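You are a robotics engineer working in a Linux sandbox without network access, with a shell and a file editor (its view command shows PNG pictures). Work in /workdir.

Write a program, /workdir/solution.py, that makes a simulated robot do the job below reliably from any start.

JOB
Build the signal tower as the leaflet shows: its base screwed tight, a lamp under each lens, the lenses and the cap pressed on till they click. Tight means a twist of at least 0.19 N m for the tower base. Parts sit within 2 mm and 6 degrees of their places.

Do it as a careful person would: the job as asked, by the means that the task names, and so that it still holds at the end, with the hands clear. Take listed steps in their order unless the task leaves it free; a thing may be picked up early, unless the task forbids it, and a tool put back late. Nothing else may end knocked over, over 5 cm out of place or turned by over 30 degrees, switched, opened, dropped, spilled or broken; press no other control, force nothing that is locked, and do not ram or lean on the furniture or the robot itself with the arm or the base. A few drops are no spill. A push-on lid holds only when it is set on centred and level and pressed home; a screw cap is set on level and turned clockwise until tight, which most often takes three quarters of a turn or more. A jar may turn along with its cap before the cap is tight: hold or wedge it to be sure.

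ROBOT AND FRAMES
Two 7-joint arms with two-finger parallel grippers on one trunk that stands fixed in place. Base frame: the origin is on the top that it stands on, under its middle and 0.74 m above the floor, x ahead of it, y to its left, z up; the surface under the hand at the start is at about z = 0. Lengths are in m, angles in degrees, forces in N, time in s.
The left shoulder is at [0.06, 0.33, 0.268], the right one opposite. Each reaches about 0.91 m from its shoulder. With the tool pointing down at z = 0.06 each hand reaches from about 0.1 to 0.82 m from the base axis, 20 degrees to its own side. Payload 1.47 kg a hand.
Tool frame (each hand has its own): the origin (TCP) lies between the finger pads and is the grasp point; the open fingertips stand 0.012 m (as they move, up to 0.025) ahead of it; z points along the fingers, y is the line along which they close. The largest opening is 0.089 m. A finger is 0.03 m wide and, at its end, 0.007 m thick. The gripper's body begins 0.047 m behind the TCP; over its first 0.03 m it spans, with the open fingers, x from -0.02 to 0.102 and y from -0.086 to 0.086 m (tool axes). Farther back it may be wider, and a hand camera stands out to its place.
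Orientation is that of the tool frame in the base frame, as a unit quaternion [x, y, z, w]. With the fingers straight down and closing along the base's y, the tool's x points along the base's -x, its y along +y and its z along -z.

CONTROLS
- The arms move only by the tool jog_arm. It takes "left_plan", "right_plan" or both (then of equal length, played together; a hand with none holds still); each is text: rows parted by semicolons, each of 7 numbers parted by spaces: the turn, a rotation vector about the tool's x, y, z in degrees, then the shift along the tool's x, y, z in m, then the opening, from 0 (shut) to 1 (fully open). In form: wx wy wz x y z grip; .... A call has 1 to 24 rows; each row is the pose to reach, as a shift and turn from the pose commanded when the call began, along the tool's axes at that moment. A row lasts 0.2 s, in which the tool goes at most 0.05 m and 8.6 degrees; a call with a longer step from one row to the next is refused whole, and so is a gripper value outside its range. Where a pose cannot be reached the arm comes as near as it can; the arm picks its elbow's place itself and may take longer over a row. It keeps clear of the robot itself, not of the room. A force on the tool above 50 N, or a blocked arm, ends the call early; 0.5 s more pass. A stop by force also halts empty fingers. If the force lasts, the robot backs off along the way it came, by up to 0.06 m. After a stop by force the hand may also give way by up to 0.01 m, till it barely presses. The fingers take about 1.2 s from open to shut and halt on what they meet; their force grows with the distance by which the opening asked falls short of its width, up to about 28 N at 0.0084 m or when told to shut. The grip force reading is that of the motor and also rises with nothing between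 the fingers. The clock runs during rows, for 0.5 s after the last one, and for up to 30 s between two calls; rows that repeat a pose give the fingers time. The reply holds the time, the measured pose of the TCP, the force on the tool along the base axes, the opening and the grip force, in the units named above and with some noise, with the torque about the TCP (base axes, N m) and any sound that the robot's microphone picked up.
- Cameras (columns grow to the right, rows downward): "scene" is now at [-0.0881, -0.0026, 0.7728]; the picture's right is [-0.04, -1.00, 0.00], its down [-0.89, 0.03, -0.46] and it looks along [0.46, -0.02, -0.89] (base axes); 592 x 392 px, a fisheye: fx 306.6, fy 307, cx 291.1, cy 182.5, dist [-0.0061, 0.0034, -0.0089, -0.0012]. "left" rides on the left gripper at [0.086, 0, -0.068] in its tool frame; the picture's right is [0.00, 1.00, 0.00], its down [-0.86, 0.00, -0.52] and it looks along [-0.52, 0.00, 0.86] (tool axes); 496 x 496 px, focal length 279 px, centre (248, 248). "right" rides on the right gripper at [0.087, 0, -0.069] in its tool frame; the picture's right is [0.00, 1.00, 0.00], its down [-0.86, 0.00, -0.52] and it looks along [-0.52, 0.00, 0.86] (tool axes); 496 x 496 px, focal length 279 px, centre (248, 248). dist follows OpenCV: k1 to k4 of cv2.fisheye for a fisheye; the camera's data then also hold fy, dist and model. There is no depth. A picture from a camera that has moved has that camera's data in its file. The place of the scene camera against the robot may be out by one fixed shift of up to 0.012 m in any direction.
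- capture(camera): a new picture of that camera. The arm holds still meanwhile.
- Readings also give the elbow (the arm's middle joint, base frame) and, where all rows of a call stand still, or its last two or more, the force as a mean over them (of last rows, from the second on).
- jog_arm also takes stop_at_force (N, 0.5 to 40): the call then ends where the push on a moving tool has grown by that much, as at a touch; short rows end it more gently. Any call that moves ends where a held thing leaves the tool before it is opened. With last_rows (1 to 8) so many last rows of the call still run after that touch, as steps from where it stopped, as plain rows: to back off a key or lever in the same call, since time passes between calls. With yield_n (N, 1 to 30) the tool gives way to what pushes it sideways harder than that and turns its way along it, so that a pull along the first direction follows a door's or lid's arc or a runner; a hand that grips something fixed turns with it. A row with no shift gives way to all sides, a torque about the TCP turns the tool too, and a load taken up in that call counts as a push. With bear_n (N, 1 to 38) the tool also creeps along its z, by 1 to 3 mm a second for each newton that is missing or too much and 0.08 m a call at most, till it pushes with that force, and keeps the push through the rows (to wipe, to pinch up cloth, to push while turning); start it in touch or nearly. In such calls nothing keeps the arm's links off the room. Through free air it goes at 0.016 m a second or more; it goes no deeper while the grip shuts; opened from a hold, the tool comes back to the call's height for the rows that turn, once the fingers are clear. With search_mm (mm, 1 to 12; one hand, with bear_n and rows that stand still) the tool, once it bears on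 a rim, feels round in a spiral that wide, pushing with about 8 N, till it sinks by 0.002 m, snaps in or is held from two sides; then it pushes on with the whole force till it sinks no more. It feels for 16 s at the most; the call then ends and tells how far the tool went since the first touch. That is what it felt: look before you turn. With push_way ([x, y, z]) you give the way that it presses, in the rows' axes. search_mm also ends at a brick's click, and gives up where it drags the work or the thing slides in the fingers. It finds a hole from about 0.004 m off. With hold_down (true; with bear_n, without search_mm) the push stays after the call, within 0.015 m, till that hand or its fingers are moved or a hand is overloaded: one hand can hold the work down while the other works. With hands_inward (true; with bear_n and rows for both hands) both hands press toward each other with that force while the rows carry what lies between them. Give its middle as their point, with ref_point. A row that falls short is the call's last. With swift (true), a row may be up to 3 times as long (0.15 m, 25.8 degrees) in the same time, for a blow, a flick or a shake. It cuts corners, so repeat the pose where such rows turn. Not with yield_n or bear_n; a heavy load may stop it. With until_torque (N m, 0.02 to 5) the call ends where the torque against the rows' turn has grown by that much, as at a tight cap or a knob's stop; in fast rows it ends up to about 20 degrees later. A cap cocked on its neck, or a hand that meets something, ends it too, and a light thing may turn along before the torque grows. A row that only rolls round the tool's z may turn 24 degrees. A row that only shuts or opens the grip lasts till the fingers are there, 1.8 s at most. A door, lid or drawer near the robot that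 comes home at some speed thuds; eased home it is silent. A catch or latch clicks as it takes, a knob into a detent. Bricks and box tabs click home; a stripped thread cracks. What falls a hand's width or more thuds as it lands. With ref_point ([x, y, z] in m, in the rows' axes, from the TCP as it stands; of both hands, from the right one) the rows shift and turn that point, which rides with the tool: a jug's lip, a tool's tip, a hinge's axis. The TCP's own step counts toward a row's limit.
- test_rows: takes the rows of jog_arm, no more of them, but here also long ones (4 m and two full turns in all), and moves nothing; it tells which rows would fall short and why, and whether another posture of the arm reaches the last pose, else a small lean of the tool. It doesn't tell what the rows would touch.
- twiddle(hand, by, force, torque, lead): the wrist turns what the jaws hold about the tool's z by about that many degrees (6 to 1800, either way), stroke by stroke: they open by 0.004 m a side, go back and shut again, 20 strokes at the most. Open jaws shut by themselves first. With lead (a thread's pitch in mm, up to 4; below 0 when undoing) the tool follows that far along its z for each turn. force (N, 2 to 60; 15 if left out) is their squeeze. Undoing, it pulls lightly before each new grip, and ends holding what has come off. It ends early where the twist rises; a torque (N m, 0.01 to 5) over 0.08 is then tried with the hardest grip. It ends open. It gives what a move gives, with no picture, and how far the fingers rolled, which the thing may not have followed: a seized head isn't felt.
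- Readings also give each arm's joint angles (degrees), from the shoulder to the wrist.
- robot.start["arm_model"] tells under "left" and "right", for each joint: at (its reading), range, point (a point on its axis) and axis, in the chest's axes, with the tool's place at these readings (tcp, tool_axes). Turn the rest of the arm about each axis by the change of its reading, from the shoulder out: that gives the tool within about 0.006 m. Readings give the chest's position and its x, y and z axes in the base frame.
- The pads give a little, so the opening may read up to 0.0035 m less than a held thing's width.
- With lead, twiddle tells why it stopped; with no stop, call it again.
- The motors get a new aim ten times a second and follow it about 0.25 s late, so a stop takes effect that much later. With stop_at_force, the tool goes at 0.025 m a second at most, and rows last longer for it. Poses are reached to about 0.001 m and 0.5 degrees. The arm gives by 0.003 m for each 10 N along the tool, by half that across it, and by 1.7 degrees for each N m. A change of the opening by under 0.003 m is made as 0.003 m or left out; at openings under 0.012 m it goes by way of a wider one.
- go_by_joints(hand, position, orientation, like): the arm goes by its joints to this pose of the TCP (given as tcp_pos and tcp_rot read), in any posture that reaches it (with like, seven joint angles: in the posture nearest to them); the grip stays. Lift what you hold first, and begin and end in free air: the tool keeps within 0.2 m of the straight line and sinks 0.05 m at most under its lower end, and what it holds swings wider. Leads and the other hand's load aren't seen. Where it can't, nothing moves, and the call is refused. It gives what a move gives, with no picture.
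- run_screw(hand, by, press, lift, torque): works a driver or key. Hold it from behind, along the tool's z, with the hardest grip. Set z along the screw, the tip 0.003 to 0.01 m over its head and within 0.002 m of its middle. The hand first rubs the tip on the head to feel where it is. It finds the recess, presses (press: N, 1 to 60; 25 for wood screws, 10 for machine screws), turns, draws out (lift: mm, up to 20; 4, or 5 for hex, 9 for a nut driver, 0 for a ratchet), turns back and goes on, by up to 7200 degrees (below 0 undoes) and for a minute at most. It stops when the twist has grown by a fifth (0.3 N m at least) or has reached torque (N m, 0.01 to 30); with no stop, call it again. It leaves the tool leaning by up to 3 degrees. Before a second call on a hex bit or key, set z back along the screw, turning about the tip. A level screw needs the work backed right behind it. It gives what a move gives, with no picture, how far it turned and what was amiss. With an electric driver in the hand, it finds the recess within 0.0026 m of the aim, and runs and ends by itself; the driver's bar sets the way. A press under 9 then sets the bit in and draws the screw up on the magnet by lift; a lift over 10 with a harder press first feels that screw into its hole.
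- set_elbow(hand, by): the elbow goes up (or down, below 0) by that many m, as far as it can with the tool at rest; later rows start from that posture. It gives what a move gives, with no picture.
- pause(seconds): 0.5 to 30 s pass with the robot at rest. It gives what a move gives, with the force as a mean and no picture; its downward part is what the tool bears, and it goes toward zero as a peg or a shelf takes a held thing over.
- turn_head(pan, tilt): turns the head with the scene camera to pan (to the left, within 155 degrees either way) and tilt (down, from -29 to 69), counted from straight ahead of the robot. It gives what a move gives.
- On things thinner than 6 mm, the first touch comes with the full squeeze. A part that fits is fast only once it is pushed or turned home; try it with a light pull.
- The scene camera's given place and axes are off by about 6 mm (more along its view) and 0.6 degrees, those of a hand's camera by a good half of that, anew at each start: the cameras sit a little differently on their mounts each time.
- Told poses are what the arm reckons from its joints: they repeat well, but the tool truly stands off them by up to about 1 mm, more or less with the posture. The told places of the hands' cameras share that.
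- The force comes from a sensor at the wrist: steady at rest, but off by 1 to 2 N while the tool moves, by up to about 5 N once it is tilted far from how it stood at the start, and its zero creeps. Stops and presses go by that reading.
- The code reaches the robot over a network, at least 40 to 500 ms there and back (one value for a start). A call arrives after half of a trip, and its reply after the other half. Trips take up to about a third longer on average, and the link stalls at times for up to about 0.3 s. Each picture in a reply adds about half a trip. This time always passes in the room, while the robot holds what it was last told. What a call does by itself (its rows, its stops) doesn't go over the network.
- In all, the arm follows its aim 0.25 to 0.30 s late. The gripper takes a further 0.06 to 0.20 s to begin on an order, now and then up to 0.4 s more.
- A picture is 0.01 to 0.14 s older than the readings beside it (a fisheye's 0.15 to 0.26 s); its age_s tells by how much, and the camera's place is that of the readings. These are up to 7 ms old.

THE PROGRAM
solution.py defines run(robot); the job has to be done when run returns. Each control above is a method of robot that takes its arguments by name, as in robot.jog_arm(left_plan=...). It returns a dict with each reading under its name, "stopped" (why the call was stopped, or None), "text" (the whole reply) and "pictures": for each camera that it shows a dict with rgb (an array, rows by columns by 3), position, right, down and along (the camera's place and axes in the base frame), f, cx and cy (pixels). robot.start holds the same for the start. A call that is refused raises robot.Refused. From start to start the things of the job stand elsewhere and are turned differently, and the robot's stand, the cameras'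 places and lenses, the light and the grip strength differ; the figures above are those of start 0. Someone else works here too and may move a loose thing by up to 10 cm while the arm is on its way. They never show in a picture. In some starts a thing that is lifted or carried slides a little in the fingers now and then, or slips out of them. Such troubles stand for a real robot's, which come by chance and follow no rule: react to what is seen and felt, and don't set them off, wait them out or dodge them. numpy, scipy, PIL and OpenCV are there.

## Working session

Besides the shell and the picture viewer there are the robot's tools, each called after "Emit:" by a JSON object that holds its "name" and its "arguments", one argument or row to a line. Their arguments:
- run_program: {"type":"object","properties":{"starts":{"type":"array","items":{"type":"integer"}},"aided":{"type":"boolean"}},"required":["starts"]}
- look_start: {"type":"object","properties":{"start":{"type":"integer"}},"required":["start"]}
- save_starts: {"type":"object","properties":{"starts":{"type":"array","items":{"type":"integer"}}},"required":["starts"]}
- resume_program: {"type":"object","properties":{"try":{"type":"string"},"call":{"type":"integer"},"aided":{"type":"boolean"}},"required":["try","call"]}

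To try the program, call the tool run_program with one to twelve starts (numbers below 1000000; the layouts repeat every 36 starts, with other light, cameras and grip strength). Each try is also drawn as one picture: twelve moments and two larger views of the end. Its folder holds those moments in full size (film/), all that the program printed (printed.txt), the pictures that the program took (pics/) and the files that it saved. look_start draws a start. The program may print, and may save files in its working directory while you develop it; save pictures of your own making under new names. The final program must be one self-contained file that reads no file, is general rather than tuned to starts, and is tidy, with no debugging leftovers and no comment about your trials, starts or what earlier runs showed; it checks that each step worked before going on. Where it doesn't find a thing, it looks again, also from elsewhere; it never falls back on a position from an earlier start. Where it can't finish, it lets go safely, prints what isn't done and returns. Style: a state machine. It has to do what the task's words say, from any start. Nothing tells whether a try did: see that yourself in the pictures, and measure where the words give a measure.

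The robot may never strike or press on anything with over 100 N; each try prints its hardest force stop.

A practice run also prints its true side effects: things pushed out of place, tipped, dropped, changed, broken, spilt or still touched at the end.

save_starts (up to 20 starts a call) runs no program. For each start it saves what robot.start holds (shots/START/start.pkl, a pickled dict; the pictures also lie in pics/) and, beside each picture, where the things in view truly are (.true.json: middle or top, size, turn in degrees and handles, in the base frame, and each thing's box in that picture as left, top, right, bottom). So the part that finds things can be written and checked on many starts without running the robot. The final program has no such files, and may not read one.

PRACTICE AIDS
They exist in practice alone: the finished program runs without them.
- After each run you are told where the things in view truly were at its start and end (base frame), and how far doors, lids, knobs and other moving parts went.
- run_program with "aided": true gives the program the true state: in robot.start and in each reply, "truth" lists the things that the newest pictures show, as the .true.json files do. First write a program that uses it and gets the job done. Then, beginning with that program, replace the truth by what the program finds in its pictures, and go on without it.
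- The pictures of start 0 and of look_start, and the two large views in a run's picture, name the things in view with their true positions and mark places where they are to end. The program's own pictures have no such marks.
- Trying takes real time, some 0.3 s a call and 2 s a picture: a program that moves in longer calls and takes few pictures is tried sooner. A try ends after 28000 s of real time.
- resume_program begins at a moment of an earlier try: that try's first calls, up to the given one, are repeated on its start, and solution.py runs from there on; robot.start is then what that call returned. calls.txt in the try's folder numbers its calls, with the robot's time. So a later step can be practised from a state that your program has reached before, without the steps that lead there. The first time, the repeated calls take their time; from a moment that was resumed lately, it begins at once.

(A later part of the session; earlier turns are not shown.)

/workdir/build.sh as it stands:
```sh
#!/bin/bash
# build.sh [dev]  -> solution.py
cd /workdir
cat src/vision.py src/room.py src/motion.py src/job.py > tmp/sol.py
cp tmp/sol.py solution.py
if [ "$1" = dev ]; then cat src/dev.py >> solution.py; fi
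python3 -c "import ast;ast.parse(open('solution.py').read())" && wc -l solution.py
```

```bash
cd /workdir && cat tmp/t43.py && grep -n "def find_slide" -A70 src/*.py | head -150
```

```text
import sys,pickle,os; sys.path.insert(0,'/workdir/tmp')
from lv import *
ims=[]
for a in sys.argv[1:]:
    v=lv(f'/workdir/runs/{a}.pkl'); d=v.d; ax=Rotation.from_quat(d['rot']).as_matrix(); c=np.array(d['pos'])+ax@d['load'][1]; part=Part(d['load'][0],c,ax@d['load'][2])
    F=[fit_part(v,part.moved(part.centre-s*UP),np.array([UP,v.axes[:,0]])) for s in np.arange(-0.012,0.0201,0.002)]
    print([(round(float(c[2]-p.centre[2])*1000,1),round(float(p.quality),2),shows_face(v,p,(DARK,GREY,WHITE))) for p in F])
    im=cv2.resize(np.array(v.picture['rgb'])[196:446,123:373],None,fx=2,fy=2,interpolation=cv2.INTER_CUBIC)
    for q in v.project(best_of(F).mark()): cv2.circle(im,tuple(np.round((q-[123,196])*2).astype(int)),1,(255,0,0),-1)
    ims.append(im)
show(ims)
src/vision.py:404:def find_slide(view, part):
src/vision.py-405-    """How far an upright part has slid down (or up) in the fingers; none if the picture doesn't tell."""
src/vision.py-406-    found = best_of(fit_part(view, part.moved(part.centre - slide * UP), np.array([UP, view.axes[:, 0]]))
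src/vision.py-407-                    for slide in np.arange(-0.012, 0.0201, 0.002))
src/vision.py-408-    return part.centre[2] - found.centre[2] if found.quality > GOOD_AGREEMENT else 0.0
src/vision.py-409-
src/vision.py-410-
src/vision.py-411-def find_bolts(view):
src/vision.py-412-    """The places of the small bright discs on a dark ground."""
src/vision.py-413-    grey = cv2.GaussianBlur(view.rgb @ BRIGHTNESS, (0, 0), 0.8)
src/vision.py-414-    size = BOLT_RADIUS * view.f / (view.origin[2] - BOLT_TOP)
src/vision.py-415-    ground = cv2.morphologyEx(grey, cv2.MORPH_OPEN, disc(1.7 * size + 1))
src/vision.py-416-    spots = (grey > 1.4 * ground + 6) & np.isin(view.sorts, (DARK, GREY, WHITE, WOOD)) & ~view.hand
src/vision.py-417-    _, _, boxes, middles = cv2.connectedComponentsWithStats(spots.astype(np.uint8))
src/vision.py-418-    bolts = []
src/vision.py-419-    for box, middle in zip(boxes[1:], middles[1:]):
src/vision.py-420-        place = view.locate(middle, BOLT_TOP)
src/vision.py-421-        expected = cv2.contourArea(view.project(circle(place, BOLT_RADIUS)).astype(np.float32))
src/vision.py-422-        if (0.4 * expected < box[4] < 2.2 * expected + 20 and on_table(place)
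src/vision.py-423-                and view.shows(rings(place, 1.3 * BOLT_RADIUS)).all()
src/vision.py-424-                and view.share((DARK, GREY), rings(place, 2.1 * BOLT_RADIUS)) > 0.7):
src/vision.py-425-            values, agreement = fit_figure(view, lambda v: circle(np.r_[v[:2], BOLT_TOP], v[2]),
src/vision.py-426-                                           np.r_[place[:2], BOLT_RADIUS], BRIGHTNESS)
src/vision.py-427-            if agreement > 0.6:
src/vision.py-428-                bolts.append(np.r_[values[:2], BOLT_TOP])
src/vision.py-429-    return bolts
src/vision.py-430-
src/vision.py-431-
src/vision.py-432-def find_foot(view):
src/vision.py-433-    """The foot, by the bolts in the corners of its dark plate; None if it isn't seen."""
src/vision.py-434-    bolts = find_bolts(view)
src/vision.py-435-    best, best_score = None, 0.0
src/vision.py-436-    for a, b in permutations(bolts, 2):
src/vision.py-437-        side = apart(a, b)
src/vision.py-438-        if abs(side / (BOLT_CIRCLE * np.sqrt(2)) - 1) > 0.09:
src/vision.py-439-            continue
src/vision.py-440-        turn = azimuth(b - a)
src/vision.py-441-        foot = Foot((a + b) / 2 * [1, 1, 0] + side / 2 * heading(turn + 90), turn)
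src/vision.py-442-        foot.seen = {number: view.project(bolt) for bolt in bolts
src/vision.py-443-                     for number, corner in enumerate(foot.corners(side / np.sqrt(2), BOLT_TOP))
src/vision.py-444-                     if apart(bolt, corner) < 0.005}
src/vision.py-445-        darkness = view.share((DARK, GREY), rings(foot.centre + PLATE_TOP * UP, 0.045, 0.062))
src/vision.py-446-        printed = view.share((WHITE,), rings(foot.centre, 1.5 * PLATE_HALF)) > 0.5
src/vision.py-447-        score = len(foot.seen) + darkness
src/vision.py-448-        if darkness > (0.5 if len(foot.seen) > 2 else 0.7) and score > best_score and not printed:
src/vision.py-449-            best, best_score = foot, score
src/vision.py-450-    if not best:
src/vision.py-451-        return None
src/vision.py-452-
src/vision.py-453-    def errors(v):
src/vision.py-454-        corners = view.project(Foot(np.r_[v[:2], 0], v[2]).bolts())
src/vision.py-455-        return np.concatenate([corners[number] - pixel for number, pixel in best.seen.items()])
src/vision.py-456-
src/vision.py-457-    v = least_squares(errors, np.r_[best.centre[:2], best.turn], x_scale=[0.001, 0.001, 1]).x
src/vision.py-458-    return Foot(np.r_[v[:2], 0], v[2], best.seen)
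src/vision.py-459-
src/vision.py-460-
src/vision.py-461-def calibrate(views):
src/vision.py-462-    """How the camera sits on its mount, from several views of the foot's bolts.
src/vision.py-463-
src/vision.py-464-    Returns the correction and the foot, or None if the views don't agree.
src/vision.py-465-    """
src/vision.py-466-    feet = [find_foot(view) for view in views]
src/vision.py-467-    if sum(foot is not None for foot in feet) < 3:
src/vision.py-468-        return None
src/vision.py-469-    first = next(foot for foot in feet if foot)
src/vision.py-470-    sightings = []
src/vision.py-471-    for view, foot in zip(views, feet):
src/vision.py-472-        if foot:
src/vision.py-473-            quarters = round((foot.turn - first.turn) / 90)
src/vision.py-474-            sightings += [(view, (number + quarters) % 4, pixel) for number, pixel in foot.seen.items()]
```

```bash
cd /workdir && wc -l src/*.py
```

```text
  101 src/dev.py
  659 src/job.py
  270 src/motion.py
  179 src/room.py
  724 src/vision.py
 1933 total
```

```bash
cd /workdir && export OMP_NUM_THREADS=1 && ./build.sh dev >/dev/null 2>&1; python3 tmp/t43.py 062_start2034/v0419 062_start2034/v0422
```

```text
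[(-11.9, 0.32, False), (-10.3, 0.39, False), (-8.1, 0.33, False), (-4.1, 0.4, False), (-2.8, 0.39, False), (-0.5, 0.54, False), (-0.6, 0.54, False), (-0.5, 0.58, False), (1.9, 0.29, False), (4.1, 0.35, False), (7.1, 0.31, False), (12.0, 0.38, False), (12.9, 0.4, False), (14.0, 0.0, False), (17.0, 0.6, False), (18.3, 0.57, False), (18.6, 0.58, False)]
[(-13.4, 0.4, False), (-9.7, 0.35, False), (-6.7, 0.36, False), (-5.5, 0.35, False), (-3.9, 0.31, False), (0.6, 0.54, False), (1.4, 0.47, False), (1.9, 0.51, False), (1.9, 0.53, False), (3.4, 0.5, False), (4.2, 0.57, False), (8.7, 0.39, False), (12.2, 0.33, False), (15.1, 0.35, False), (15.0, 0.38, False), (22.4, 0.43, False), (22.3, 0.44, False)]
```

```bash
cd /workdir && cat src/job.py
```

```text
# ---------------------------------------------------------------------------- the job

SURVEY_PLACES = ((0.26, 0.38), (0.42, 0.34), (0.42, 0.13), (0.25, 0.12))
SEARCH_PLACES = SURVEY_PLACES + ((0.34, 0.0), (0.14, 0.15), (0.36, 0.52), (0.54, 0.44), (0.18, 0.54),
                                 (0.02, 0.16), (0.0, 0.52))
CALIBRATION_SIGHTS = ((0, 0.24, 0.02), (-75, 0.18, 0.04), (0, 0.17, 0.05), (75, 0.20, 0.02))    # turn, distance, ahead
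SIGHT_DISTANCES = (0.13, 0.16, 0.20, 0.25, 0.30)
FINGER_ROOM, TIPPING_LEAN = 0.016, 30
TIGHT_TORQUE, LEAST_TWIST = 0.30, 0.24       # N m
SEAT_FORCE, CLICK_FORCES, MEND_FORCE = 8.0, (22.0, 28.0, 34.0), 21.0
ATTEMPTS_A_PART = 20


class GivingUp(Exception):
    """A part has been tried often enough."""


class State(Enum):
    PREPARE = auto()
    SURVEY = auto()
    CALIBRATE = auto()
    CHOOSE = auto()
    SEARCH = auto()
    APPROACH = auto()
    GRIP = auto()
    SET_DOWN = auto()
    CARRY = auto()
    SEAT = auto()
    SCREW = auto()
    PRESS = auto()
    INSPECT = auto()
    CLEAR = auto()
    MEND = auto()
    RECOVER = auto()
    FINISH = auto()
    END = auto()


@dataclass
class Plan:
    """How a part is taken."""
    part: Part
    hand: Hand
    grasp: Pose
    set_down_lean: float = None     # none if it goes straight to the tower
    sight: Pose = None              # from where it is looked at first
    cost: float = 0.0
    rescues: int = 0                # how often the part was to be set down after a trouble

    @property
    def opening(self):
        return self.part.width(self.grasp.axes[:, 1]) + FINGER_ROOM

    def warns_of(self, hand, grasp):
        """What a grasp costs more, now that this plan has failed."""
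        change = wrap(grasp.turn - self.grasp.turn)
        if apart(grasp.point, self.grasp.point) > 0.04 or abs(wrap(2 * change)) > 50:
            return 0
        return 40 if hand is self.hand and abs(change) < 90 else 12


def sighting(pose, target, distance):
    """The pose, shifted so that its camera sees the target from this far, along the fingers."""
    return pose.with_point([0.086 - 0.09 * distance, 0, distance - 0.068], target)


def grasp_pose(part, turn, lean, ground):
    """Where the tool stands to take the part."""
    across = heading(turn + 90)
    if part.lying:      # so near its top that the fingers clear the table once it is stood up
        point = part.at(max(part.shape.height / 2, 0.022))
        point -= (point - part.centre) @ across * across
    else:
        point = part.top - (part.shape.grip_depth - 0.008) * UP
    reach = tip_reach(part.width(across))
    pose = Pose(point, turn, lean).with_point([0, 0, reach - 0.008], point)
    lowest = pose.to_base([[x, 0, reach] for x in (-0.015, 0.015)])[:, 2].min()
    return pose.shifted(max(ground + 0.002 - lowest, 0) * UP)


def ways_to_take(part):
    """Each is the tool's turn and lean, the lean at which the part is set down again if it is, and a cost.

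    A fallen part is tipped a quarter turn nearer to upright, or else moved to where it can be.
    """
    if part.upright:
        return [(turn, lean, None, 0.4 * lean) for turn in range(-180, 180, 10) for lean in (0, 10, 18, 25)]
    turns = azimuth(part.axis) + np.arange(0, 360, 90 if part.lying else 15)
    return ([(turn, TIPPING_LEAN, TIPPING_LEAN - 90, 20) for turn in (turns[:1] if part.lying else turns)]
            + [(turn, lean, lean, 70 + 0.2 * abs(lean)) for turn in turns for lean in (-30, -15, 0, 15, 25)])


def places_round(likely):
    """Where to look for a thing: where it is likely to be, then ever farther from there."""
    places = [np.array([x, y * sign, 0]) for x, y in SEARCH_PLACES for sign in (1, -1)]
    return [likely * [1, 1, 0]] + sorted(places, key=lambda place: apart(place, likely))


class Guess:
    """Where round its measured place a hole may lie, given the spots that were tried in vain."""

    def __init__(self, play):
        span = np.arange(-0.005, 0.0051, 0.0002)
        self.offsets = np.dstack(np.meshgrid(span, span, [0.0]))
        self.play = play
        distance = np.linalg.norm(self.offsets, axis=2)
        self.odds = np.exp(-0.5 * (distance / 0.0008) ** 2) + 0.03 * np.exp(-0.5 * (distance / 0.002) ** 2)

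    def best(self):
        odds = ndimage.gaussian_filter(self.odds, 0.5 * self.play / 0.0002, mode="constant")
        return self.offsets[np.unravel_index(odds.argmax(), odds.shape)]

    def rule_out(self, offset):
        distance = np.linalg.norm(self.offsets[..., :2] - offset[:2], axis=2)
        self.odds *= 1 - 0.97 * np.exp(-(distance / self.play) ** 6)


class Job:
    """The state machine; each state is a method that returns the next state."""

    def __init__(self, robot):
        readings = dict(robot.start)
        self.hands = [Hand(side, robot, readings) for side in ("left", "right")]
        self.hand = self.hands[0]
        self.room = Room()
        self.ready = False          # whether the table is surveyed and the cameras are calibrated
        self.plan = None            # for the part in work
        self.failed_plans = []
        self.free_place = None      # where a part was last set down
        self.seating = None         # how the tool is turned to put it on the tower
        self.fastened = False       # whether it has been screwed or pressed on
        self.twist = 0.0            # what the base took, in N m
        self.attempts = 0
        self.clicks = 0             # how many had been heard when the part was taken
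        self.search_places = {}     # for each kind of part, where it is still to be looked for
        self.suspects = [LEAFLET[:count] for count in 2 * (3, 5, 7, 9)]     # the tower up to each lens
        self.trouble = None         # what went wrong last
        self.failed_in = None       # and in which state

    def run(self):
        """Goes from state to state till the end, and tells what is done."""
        state = State.PREPARE
        while state is not State.END:
            try:
                state = self.step(state)
            except (Trouble, ValueError) as trouble:
                self.trouble, self.failed_in = str(trouble), state
                state = State.END if state is State.FINISH else State.RECOVER
            except GivingUp:
                state = State.FINISH
        left = LEAFLET[len(self.room.tower):]
        if left:
            print(f"Not done: {', '.join(left)} ({self.trouble or 'it was tried again and again'}).")
        elif self.unlatched() > 0:
            print("Not done: all parts are on the tower, but not all of them were heard to click.")
        else:
            print(f"The tower is built: the base took {self.twist:.2f} N m, and the lenses and the cap clicked.")

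    def step(self, state):
        return getattr(self, state.name.lower())()

    # ------------------------------------------------------------------------ helpers

    @property
    def wanted(self):
        return LEAFLET[len(self.room.tower)]

    def count_attempt(self):
        self.attempts += 1
        if self.attempts > ATTEMPTS_A_PART:
            raise GivingUp

    def heard(self, sound):
        return sum(hand.heard.count(sound) for hand in self.hands)

    def unlatched(self):
        """How many of the lenses and the cap on the tower are loose, going by what was heard."""
        pressed = [kind for kind in self.room.tower if kind not in ("base", "lamp")]
        return len(pressed) - self.heard("snap") + self.heard("pop")

    def travel(self, goal):
        self.hand.travel(goal, Clearance(self.room.heights()))

    def use(self, hand):
        """Takes this hand for the next moves, with the other one out of the way."""
        if hand is not self.hand:
            self.travel(self.hand.parking)
            self.hand.park()
            self.hand = hand

    def hand_on_side(self, point):
        return self.hands[0 if point[1] > 0 else 1]

    def best_pose(self, poses, points, clearance):
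        return min(poses, key=lambda pose: self.hand.strain(pose) + clearance.cost(pose.to_base(points)))

    def overlook(self, target):
        """A view of the table round the target from high up."""
        poses = [Pose(target, turn, -8).with_point([0.01, 0, 0.31], target) for turn in range(-180, 180, 15)]
        self.travel(self.best_pose(poses, self.hand.points(), Clearance(self.room.heights())))
        return self.hand.look()

    def seek_foot(self, likely):
        """Looks at one place after another till the foot is in view."""
        for place in places_round(likely):
            self.use(self.hand if abs(place[1]) < 0.2 else self.hand_on_side(place))
            view = self.overlook(place)
            self.room.note(view)
            if find_foot(view):
                return
        raise Trouble("the foot wasn't found")

    def plan_grasp(self, part):
        """The plan that keeps clearest of things, of the arms' limits and of what has failed."""
        around, everything = Clearance(self.room.heights(without=part)), Clearance(self.room.heights())
        ground = self.room.ground(part.centre)
        plans = []
        for turn, lean, set_down_lean, extra in ways_to_take(part):
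            width = part.width(heading(turn + 90))
            points = hand_points(width, width + FINGER_ROOM)
            grasp = grasp_pose(part, turn, lean, ground)
            extra += around.cost(grasp.to_base(points))
            stances = [grasp] if part.upright else [Pose(part.top, turn + change) for change in (0, 90, 180, 270)]
            for stance, distance in product(stances, SIGHT_DISTANCES):
                sight = sighting(stance, part.top, distance)
                cost = extra + 25 * distance + everything.cost(sight.to_base(points))
                for hand in self.hands:
                    own = (hand.strain(grasp) + 0.7 * hand.strain(sight) + (hand is not self.hand)
                           + sum(plan.warns_of(hand, grasp) for plan in self.failed_plans))
                    plans.append(Plan(part, hand, grasp, set_down_lean, sight, cost + own))
        return min(plans, key=lambda plan: plan.cost)

    def gauge(self, view=None):
        """Allows for how far the held part has slid in the fingers; a lamp is too small to tell."""
        hand = self.hand
        part = hand.pose.carries(hand.load)
        if part.kind != "lamp":
            slide = find_slide(view or hand.look(), part)
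            hand.load = hand.pose.holds(part.moved(part.centre - slide * UP))

    def check_colour(self, view):
        """Makes sure of the held lens or base, now that nothing hides its wall."""
        load = self.hand.load
        if load.family == "socket":
            wall = see_wall(view, self.hand.pose.carries(load), held=True)
            if wall_kind(wall) not in (load.kind, "lens"):
                load.kind, load.wall = wall_kind(wall), wall
                raise Trouble(f"the {load.kind} was taken for the {self.wanted}")

    def let_go(self):
        """Opens the fingers and lifts them off the part."""
        hand, load = self.hand, self.hand.load
        hand.set_opening(max(hand.load_width(), hand.gap) + FINGER_ROOM)
        hand.load = None
        lowest = hand.pose.to_base(hand.points())[:, 2].min()
        hand.rise(hand.pose.carries(load).top[2] + 0.012 - lowest)

    def free_hand(self):
        """Opens the fingers, after lowering what they still hold on to whatever is below."""
        hand = self.hand
        hand.ease()
        if hand.has_load():
            hand.feel(0.02, pace=0.003)
        hand.load = None
        hand.set_opening(min(hand.gap + FINGER_ROOM, FULL_GAP))

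    def over_tower(self, top, gap, change=0):
        """An upright pose with the fingertips at this height on the tower's axis, turned by about change."""
        point, turn = self.room.foot.centre + (top + tip_reach(gap)) * UP, self.hand.pose.turn + change
        clearance, points = Clearance(self.room.heights(tower=False)), hand_points(gap)
        return min((Pose(point, turn + more) for more in range(-180, 180, 15)), key=lambda pose:
                   self.hand.strain(pose) + clearance.cost(pose.to_base(points)) + abs(pose.turn - turn) / 15)

    def measure_tower(self):
        """The parts that the tower's top stands for, and the last one as measured; no parts if it is unclear."""
        stages = [LEAFLET[:count] for count in range(len(self.room.tower) + 1, 0, -1)]
        top = self.room.on_tower(stages[0]).top
        self.hand.opening = 0.075
        for change in (0, 70, -140):
            pose, views = self.over_tower(top[2] + 0.045, FULL_GAP, change), []
            for sight in (pose, sighting(pose, top, 0.13)):
                self.travel(sight)
                views.append(self.hand.look())
            for stage in stages:
                found = triangulate(*views, self.room.on_tower(stage), 0.015)
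                if found:
                    return stage, found
        return (), None

    # ------------------------------------------------------------------------ states

    def prepare(self):
        """Parks both hands, the outer one first."""
        for hand in sorted(self.hands, key=lambda hand: -abs(hand.pose.point[1])):
            hand.withdraw()
        return State.SURVEY

    def survey(self):
        """Each hand looks over its side of the table."""
        views = []
        for hand in self.hands:
            self.use(hand)
            views += [self.overlook(np.array([x, y * hand.sign, 0])) for x, y in SURVEY_PLACES]
        self.room.chart(views)
        for view in views:
            self.room.note(view)
        if not self.room.foot:
            self.seek_foot(np.mean([view.origin for view in views], axis=0))
        return State.CALIBRATE

    def calibrate(self):
        """Finds how each hand's camera sits on its mount, and with that where the foot stands."""
        for hand in self.hands[::-1]:
            self.use(hand)
            for twist in (0, 35, -35):
                views = []
                for change, distance, ahead in CALIBRATION_SIGHTS:
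                    target = self.room.foot.centre + BOLT_TOP * UP
                    turn = hand.outward(Pose(target, 0)) + change + twist
                    pose = Pose(target, turn).with_point([ahead, 0, distance - 0.068], target)
                    self.travel(pose)
                    views.append(hand.look())
                    self.room.foot = find_foot(views[-1]) or self.room.foot
                result = calibrate(views)
                if result:
                    break
            else:
                raise Trouble("the views of the foot don't agree")
            hand.mount, self.room.foot = result
        self.ready = True
        return State.CHOOSE

    def choose(self):
        """Picks the next part of the leaflet, and the hand and grasp for it."""
        if len(self.room.tower) == len(LEAFLET):
            return State.MEND if self.unlatched() > 0 and self.suspects else State.FINISH
        socket = self.wanted not in ("lamp", "cap")
< truncated lines 340-353 >
...      return State.FINISH
        target = places.pop(0)
        self.use(self.hand_on_side(target))
        self.room.note(self.overlook(target))
        return State.CHOOSE

    def approach(self):
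        """Looks at the part from above and again from just over it, with the fingers ready."""
        room, hand, expected = self.room, self.plan.hand, self.plan.part
        self.search_places[self.wanted] = places_round(expected.centre)
        self.use(hand)
        hand.opening = self.plan.opening
        self.travel(self.plan.sight)
        above = hand.look()
        room.forget(expected)
        part = next((part for part in room.note(above)
                     if part.family == expected.family and apart(part.centre, expected.centre) < 0.02), None)
        if not part:
            return State.CHOOSE
        plan = self.plan = self.plan_grasp(part)
        if plan.hand is not hand:
            return State.CHOOSE
        hand.opening = plan.opening
        lowest = plan.grasp.to_base(hand_points(plan.opening))[:, 2].min()
        hand.travel(plan.grasp.shifted((part.top[2] + 0.012 - lowest) * UP), Clearance(room.heights(without=part)))
        if not part.upright:
            return State.GRIP
        close = hand.look()
        found = triangulate(above, close, part, 0.012)
        if not found:
            self.failed_plans.append(plan)
            self.trouble = f"the {part.kind} couldn't be measured"
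            return State.CHOOSE
        part.centre = found.centre
        if part.family == "socket":
            part.identify(see_wall(close, part))
        if part.kind != self.wanted:
            return State.CHOOSE
        plan.grasp = grasp_pose(part, plan.grasp.turn, plan.grasp.lean, part.at(0)[2])
        propped = (part.at(0)[2] > room.ground(part.centre) + 0.0035
                   or (part.family == "socket" and found.quality < 0.8))
        if propped and (self.free_place is None or apart(part.centre, self.free_place) > 0.02):
            plan.set_down_lean = plan.grasp.lean
        return State.GRIP

    def grip(self):
        """Takes the part, and checks by the fingers' gap that it has it."""
        hand, part, grasp = self.hand, self.plan.part, self.plan.grasp
        hand.opening = self.plan.opening
        hand.move(grasp.at_height(hand.aim.point[2]))
        if hand.feel(grasp.point[2], 5, 0.003) and hand.pose.point[2] > grasp.point[2] + 0.004:
            raise Trouble(f"the fingers met something over the {part.kind}")
        hand.set_opening(0.0)
        hand.load = hand.pose.holds(part)
        hand.load.centre[1] = 0
        self.room.forget(part)
        if not hand.has_load():
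            raise Trouble(f"the fingers missed the {part.kind}, or caught something with it")
        hand.rise(0.02)
        self.fastened, self.clicks = False, self.heard("snap")
        return State.CARRY if self.plan.set_down_lean is None else State.SET_DOWN

    def set_down(self):
        """Sets the held part on a free place, where it can be taken well again."""
        hand, load = self.hand, self.hand.load
        heights = self.room.heights()
        clearance = Clearance(heights)
        taken = (heights > 0) | (self.room.sorts != WOOD)
        space = cv2.distanceTransform(np.uint8(~taken), cv2.DIST_L2, 3) * CELL
        here = hand.unwound(hand.pose)
        plans = []
        for place in self.room.places[::12, ::12].reshape(-1, 3):
            room = lookup(space, place) - load.shape.radius
            if room < 0.015 or not 0.24 < apart(place, hand.shoulder) < 0.55 or place[0] < 0.18:
                continue
            for turn in range(-180, 180, 20):
                pose = Pose(place, turn, self.plan.set_down_lean)
                pose = pose.with_point(load.centre, place + (pose.carries(load).half_height + 0.001) * UP)
                part = pose.carries(load)
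                poses = [pose] + [grasp_pose(part, azimuth(part.axis), TIPPING_LEAN, 0)] * bool(part.lying)
                plans.append((sum(map(hand.strain, poses)) + 20 * apart(place, here.point) + 200 * max(0.05 - room, 0)
                              + abs(hand.unwound(pose).turn - here.turn) / 60, poses))
        points = hand_points(hand.gap, hand.gap + FINGER_ROOM)
        plans = sorted(plans, key=lambda plan: plan[0])[:1000]
        pose = min(plans, key=lambda plan: plan[0] + sum(clearance.cost(p.to_base(points)) for p in plan[1]))[1][0]
        hand.travel(pose.shifted(0.018 * UP), clearance)
        hand.feel(pose.point[2] - 0.012, pace=0.0015)
        part = hand.pose.carries(load)
        self.let_go()
        self.room.parts.append(part.moved(part.centre, part.axis * [1, 1, 0] if part.lying else part.axis.round()))
        self.free_place = part.centre
        return State.INSPECT if self.trouble else State.CHOOSE

    def carry(self):
        """Brings the part beside the tower's top and finds where it has to go."""
        hand, room = self.hand, self.room
        for _ in range(3):
            goal = room.on_tower(room.tower + [self.wanted])
            target = room.foot.centre + room.tower_top() * UP
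            around, everything = Clearance(room.heights(tower=False)), Clearance(room.heights())
            points = hand_points(hand.gap, hand.gap + FINGER_ROOM)
            plans = []
            for turn in range(-180, 180, 10):
                seat = Pose(target, turn, self.plan.grasp.lean).with_point(hand.load.centre, goal.centre)
                cost = hand.strain(seat) + around.cost(seat.to_base(points)) + abs(wrap(turn - hand.pose.turn)) / 60
                for distance in SIGHT_DISTANCES[:3]:
                    sight = (sighting(seat, target, distance) if room.tower
                             else seat.with_point([0.06, 0, distance - 0.01], target))
                    plans.append((cost + 25 * distance + 0.7 * hand.strain(sight)
                                  + everything.cost(sight.to_base(hand.points())), seat, sight))
            _, seat, sight = min(plans, key=lambda plan: plan[0])
            hand.travel(sight, everything)
            view = hand.look()
            foot = find_foot(view)
            if room.tower:
                top = spot(view, room.on_tower(room.tower), 0.02)
                axis = top and top.centre * [1, 1, 0]
            else:
                axis = foot and foot.centre
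            if axis is not None and apart(axis, target) < 0.02:
                room.foot = Foot(axis, (foot or room.foot).turn)
                self.seating = seat
                self.gauge(view)
                self.check_colour(view)
                return State.SEAT
            room.foot = foot or find_foot(self.overlook(room.foot.centre)) or room.foot
        raise Trouble("the tower's top doesn't look as it should")

    def seat(self):
        """Lowers the part over its place, and tries round about where it meets a rim.

        A lens or the cap is let go just short of its catch, so that the grip can't lever the tower.
        """
        hand, kind = self.hand, self.wanted
        goal = self.room.on_tower(self.room.tower + [kind])
        rest = goal.centre + (BASE_LOOSE - BASE_SEAT if kind == "base" else 0) * UP
        rim, entered = (SOCKET_DEPTH, 0.0055) if kind == "lamp" else (SPIGOT, 0.0048)
        floor = -0.006 if kind in ("base", "lamp") else 0.0036

        def holding_at(offset):
            return self.seating.with_point(hand.load.centre, rest + offset)

        def offset_now():
            return hand.pose.carries(hand.load).centre - rest

        hand.move(holding_at(max(self.room.tower_top() + 0.012 - goal.at(0)[2], offset_now()[2]) * UP))
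        guess = Guess(0.0015)
        for _ in range(10):
            hand.move(holding_at(guess.best() + (rim + 0.009) * UP))
            self.gauge()
            lowest = holding_at(floor * UP).point[2]
            hand.feel(lowest)
            hand.push(lowest, SEAT_FORCE)
            if not hand.has_load():
                raise Trouble(f"the {kind} slipped out")
            if offset_now()[2] > entered:
                self.gauge()
            if offset_now()[2] <= entered or self.heard("snap") > self.clicks:
                self.let_go()
                self.fastened = kind == "lamp"
                return {"base": State.SCREW, "lamp": State.INSPECT}.get(kind, State.PRESS)
            guess.rule_out(offset_now())
            hand.rise(rim + 0.009 - offset_now()[2])
        raise Trouble(f"the {kind} doesn't go on")

    def screw(self):
        """Runs the base down its thread, then tightens it while bearing down on the foot."""
        hand, shape = self.hand, SHAPES["base"]
        width = 2 * shape.radius
        pose = self.over_tower(BASE_LOOSE + shape.height - 0.031, width)
        hand.opening = width + FINGER_ROOM
        hand.move(pose.at_height(max(hand.aim.point[2], pose.point[2] + 0.045)))
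        if hand.feel(pose.point[2], 5, 0.003):
            raise Trouble("the fingers met something over the base")
        for _ in range(3):
            if hand.drive("twiddle", by=1320, force=25, torque=0.15, lead=1000 * THREAD_PITCH):
                break
            hand.move(pose.at_height(hand.pose.point[2]))
        pose = hand.unwound(pose.shifted((BASE_SEAT - BASE_LOOSE) * UP))
        for _ in range(6):
            hand.move(pose)
            slack = hand.reading("wrist_torque")[2]
            hand.set_opening(0.0)
            hand.jog(line(pose, pose.turned(-59), turn=3), bear_n=12, until_torque=TIGHT_TORQUE)
            hand.aim = hand.pose
            hand.jog([hand.aim.turned(-3)] * 3)       # takes up the wrist's spring-back, to read the twist
            self.twist = hand.reading("wrist_torque")[2] - slack
            hand.set_opening(width + FINGER_ROOM)
            if self.twist > LEAST_TWIST:
                self.fastened = True
                hand.withdraw()
                return State.INSPECT
        raise Trouble("the base doesn't come tight")

    def press(self):
        """Presses on the part's top with the shut fingers till it clicks."""
        hand = self.hand
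        pose = self.over_tower(self.room.on_tower(self.room.tower + [self.wanted]).top[2], 0.0)
        hand.move(pose.at_height(max(hand.aim.point[2], pose.point[2] + 0.022)))
        hand.set_opening(0.0)
        for force in CLICK_FORCES:
            hand.move(pose.shifted(0.012 * UP))
            if hand.feel(pose.point[2] + 0.0035):       # it stands too high to be in its seat
                hand.rise(0.009)
                return State.INSPECT
            hand.push(pose.point[2] - 0.005, force)
            hand.rise(0.009)
            if self.heard("snap") > self.clicks:
                break
        self.fastened = True
        return State.INSPECT

    def inspect(self):
        """Looks at the tower's top from above and from aslant, and goes on from what stands there."""
        room = self.room
        stage, found = self.measure_tower()
        if not stage:
            self.count_attempt()
            was = room.foot.centre
            self.seek_foot(was)
            return State.INSPECT if apart(was, room.foot.centre) > 0.005 else State.CLEAR
        if len(stage) <= len(room.tower):
            room.tower = list(stage)
            return State.CHOOSE
        goal = room.on_tower(stage)
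        centred, high = apart(found.centre, goal.centre) < 0.003, found.centre[2] - goal.centre[2]
        if centred and high < 0.003 and (self.fastened or goal.kind == "lamp"):
            room.tower.append(goal.kind)
            self.attempts, self.fastened, self.trouble = 0, False, None
            return State.CHOOSE
        self.count_attempt()
        if centred and goal.kind == "base" and high < BASE_LOOSE - BASE_SEAT + 0.003:
            return State.SCREW
        return State.PRESS if centred and high < 0.003 else State.CLEAR

    def clear(self):
        """Takes off whatever sits amiss on the last socket."""
        hand, room = self.hand, self.room
        self.trouble = "something sat amiss on the tower"
        sockets = [kind for kind in room.tower if kind != "lamp"]
        floor = room.on_tower(sockets).top[2] if sockets else STUD_TOP
        pose = self.over_tower(floor + 0.002, 0.018)
        hand.opening = FULL_GAP
        self.travel(pose.shifted(0.05 * UP))
        hand.feel(pose.point[2], 5, 0.003)
        hand.set_opening(0.0)
        part = Part(self.wanted if hand.gap > 0.04 else "lamp", room.foot.centre + floor * UP)
        if hand.gap > 0.008:
            hand.load = hand.pose.holds(part.moved(part.top))
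        hand.rise(0.035)
        self.plan, self.fastened = Plan(part, hand, pose, set_down_lean=0), False
        return State.SET_DOWN if hand.load else State.CHOOSE

    def mend(self):
        """Takes a lens that may have come loose from the side, and presses it on again."""
        lens = self.room.on_tower(self.suspects.pop(0))
        width = 2 * lens.shape.radius
        clearance, points = Clearance(self.room.heights(tower=False)), hand_points(width, width + FINGER_ROOM)
        plans = []
        for hand in self.hands:
            for turn in range(-180, 180, 10):
                grasp = Pose(lens.centre, turn, -80).with_point([0, 0, 0.012], lens.centre - 0.002 * UP)
                ready = grasp.shifted(-0.06 * grasp.axes[:, 2])
                cost = sum(hand.strain(pose) + clearance.cost(pose.to_base(points)) for pose in (grasp, ready))
                plans.append((cost, hand, grasp, ready))
        _, hand, grasp, ready = min(plans, key=lambda plan: plan[0])
        self.use(hand)
        hand.opening = width + FINGER_ROOM
        hand.withdraw()
        self.travel(ready.shifted(0.12 * UP))
        hand.drive("set_elbow", by=0.15)
        self.travel(ready)
        hand.move(grasp)
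        hand.set_opening(0.0)
        hand.push(grasp.point[2] - 0.006, MEND_FORCE)
        hand.set_opening(width + FINGER_ROOM)
        hand.move(ready)
        return State.CHOOSE

    def recover(self):
        """Gets the hand free after a trouble."""
        hand = self.hand
        print(f"Trouble after {len(self.room.tower)} parts, in {self.failed_in.name}: {self.trouble}.")
        if self.failed_in in (State.APPROACH, State.GRIP):
            self.failed_plans.append(self.plan)
        if hand.has_load() and self.plan.rescues < 2:
            self.plan.rescues += 1
            self.plan.set_down_lean = self.plan.set_down_lean or self.plan.grasp.lean
            hand.ease()
            hand.withdraw()
            return State.SET_DOWN
        self.count_attempt()
        if hand.load is not None:
            self.search_places[self.wanted] = places_round(hand.pose.point)
        self.free_hand()
        hand.withdraw()
        return State.INSPECT if self.ready else State.PREPARE

    def finish(self):
        """Lets go and takes the hand away."""
        self.free_hand()
        self.travel(self.hand.parking)
        return State.END


def run(robot):
    Job(robot).run()
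```

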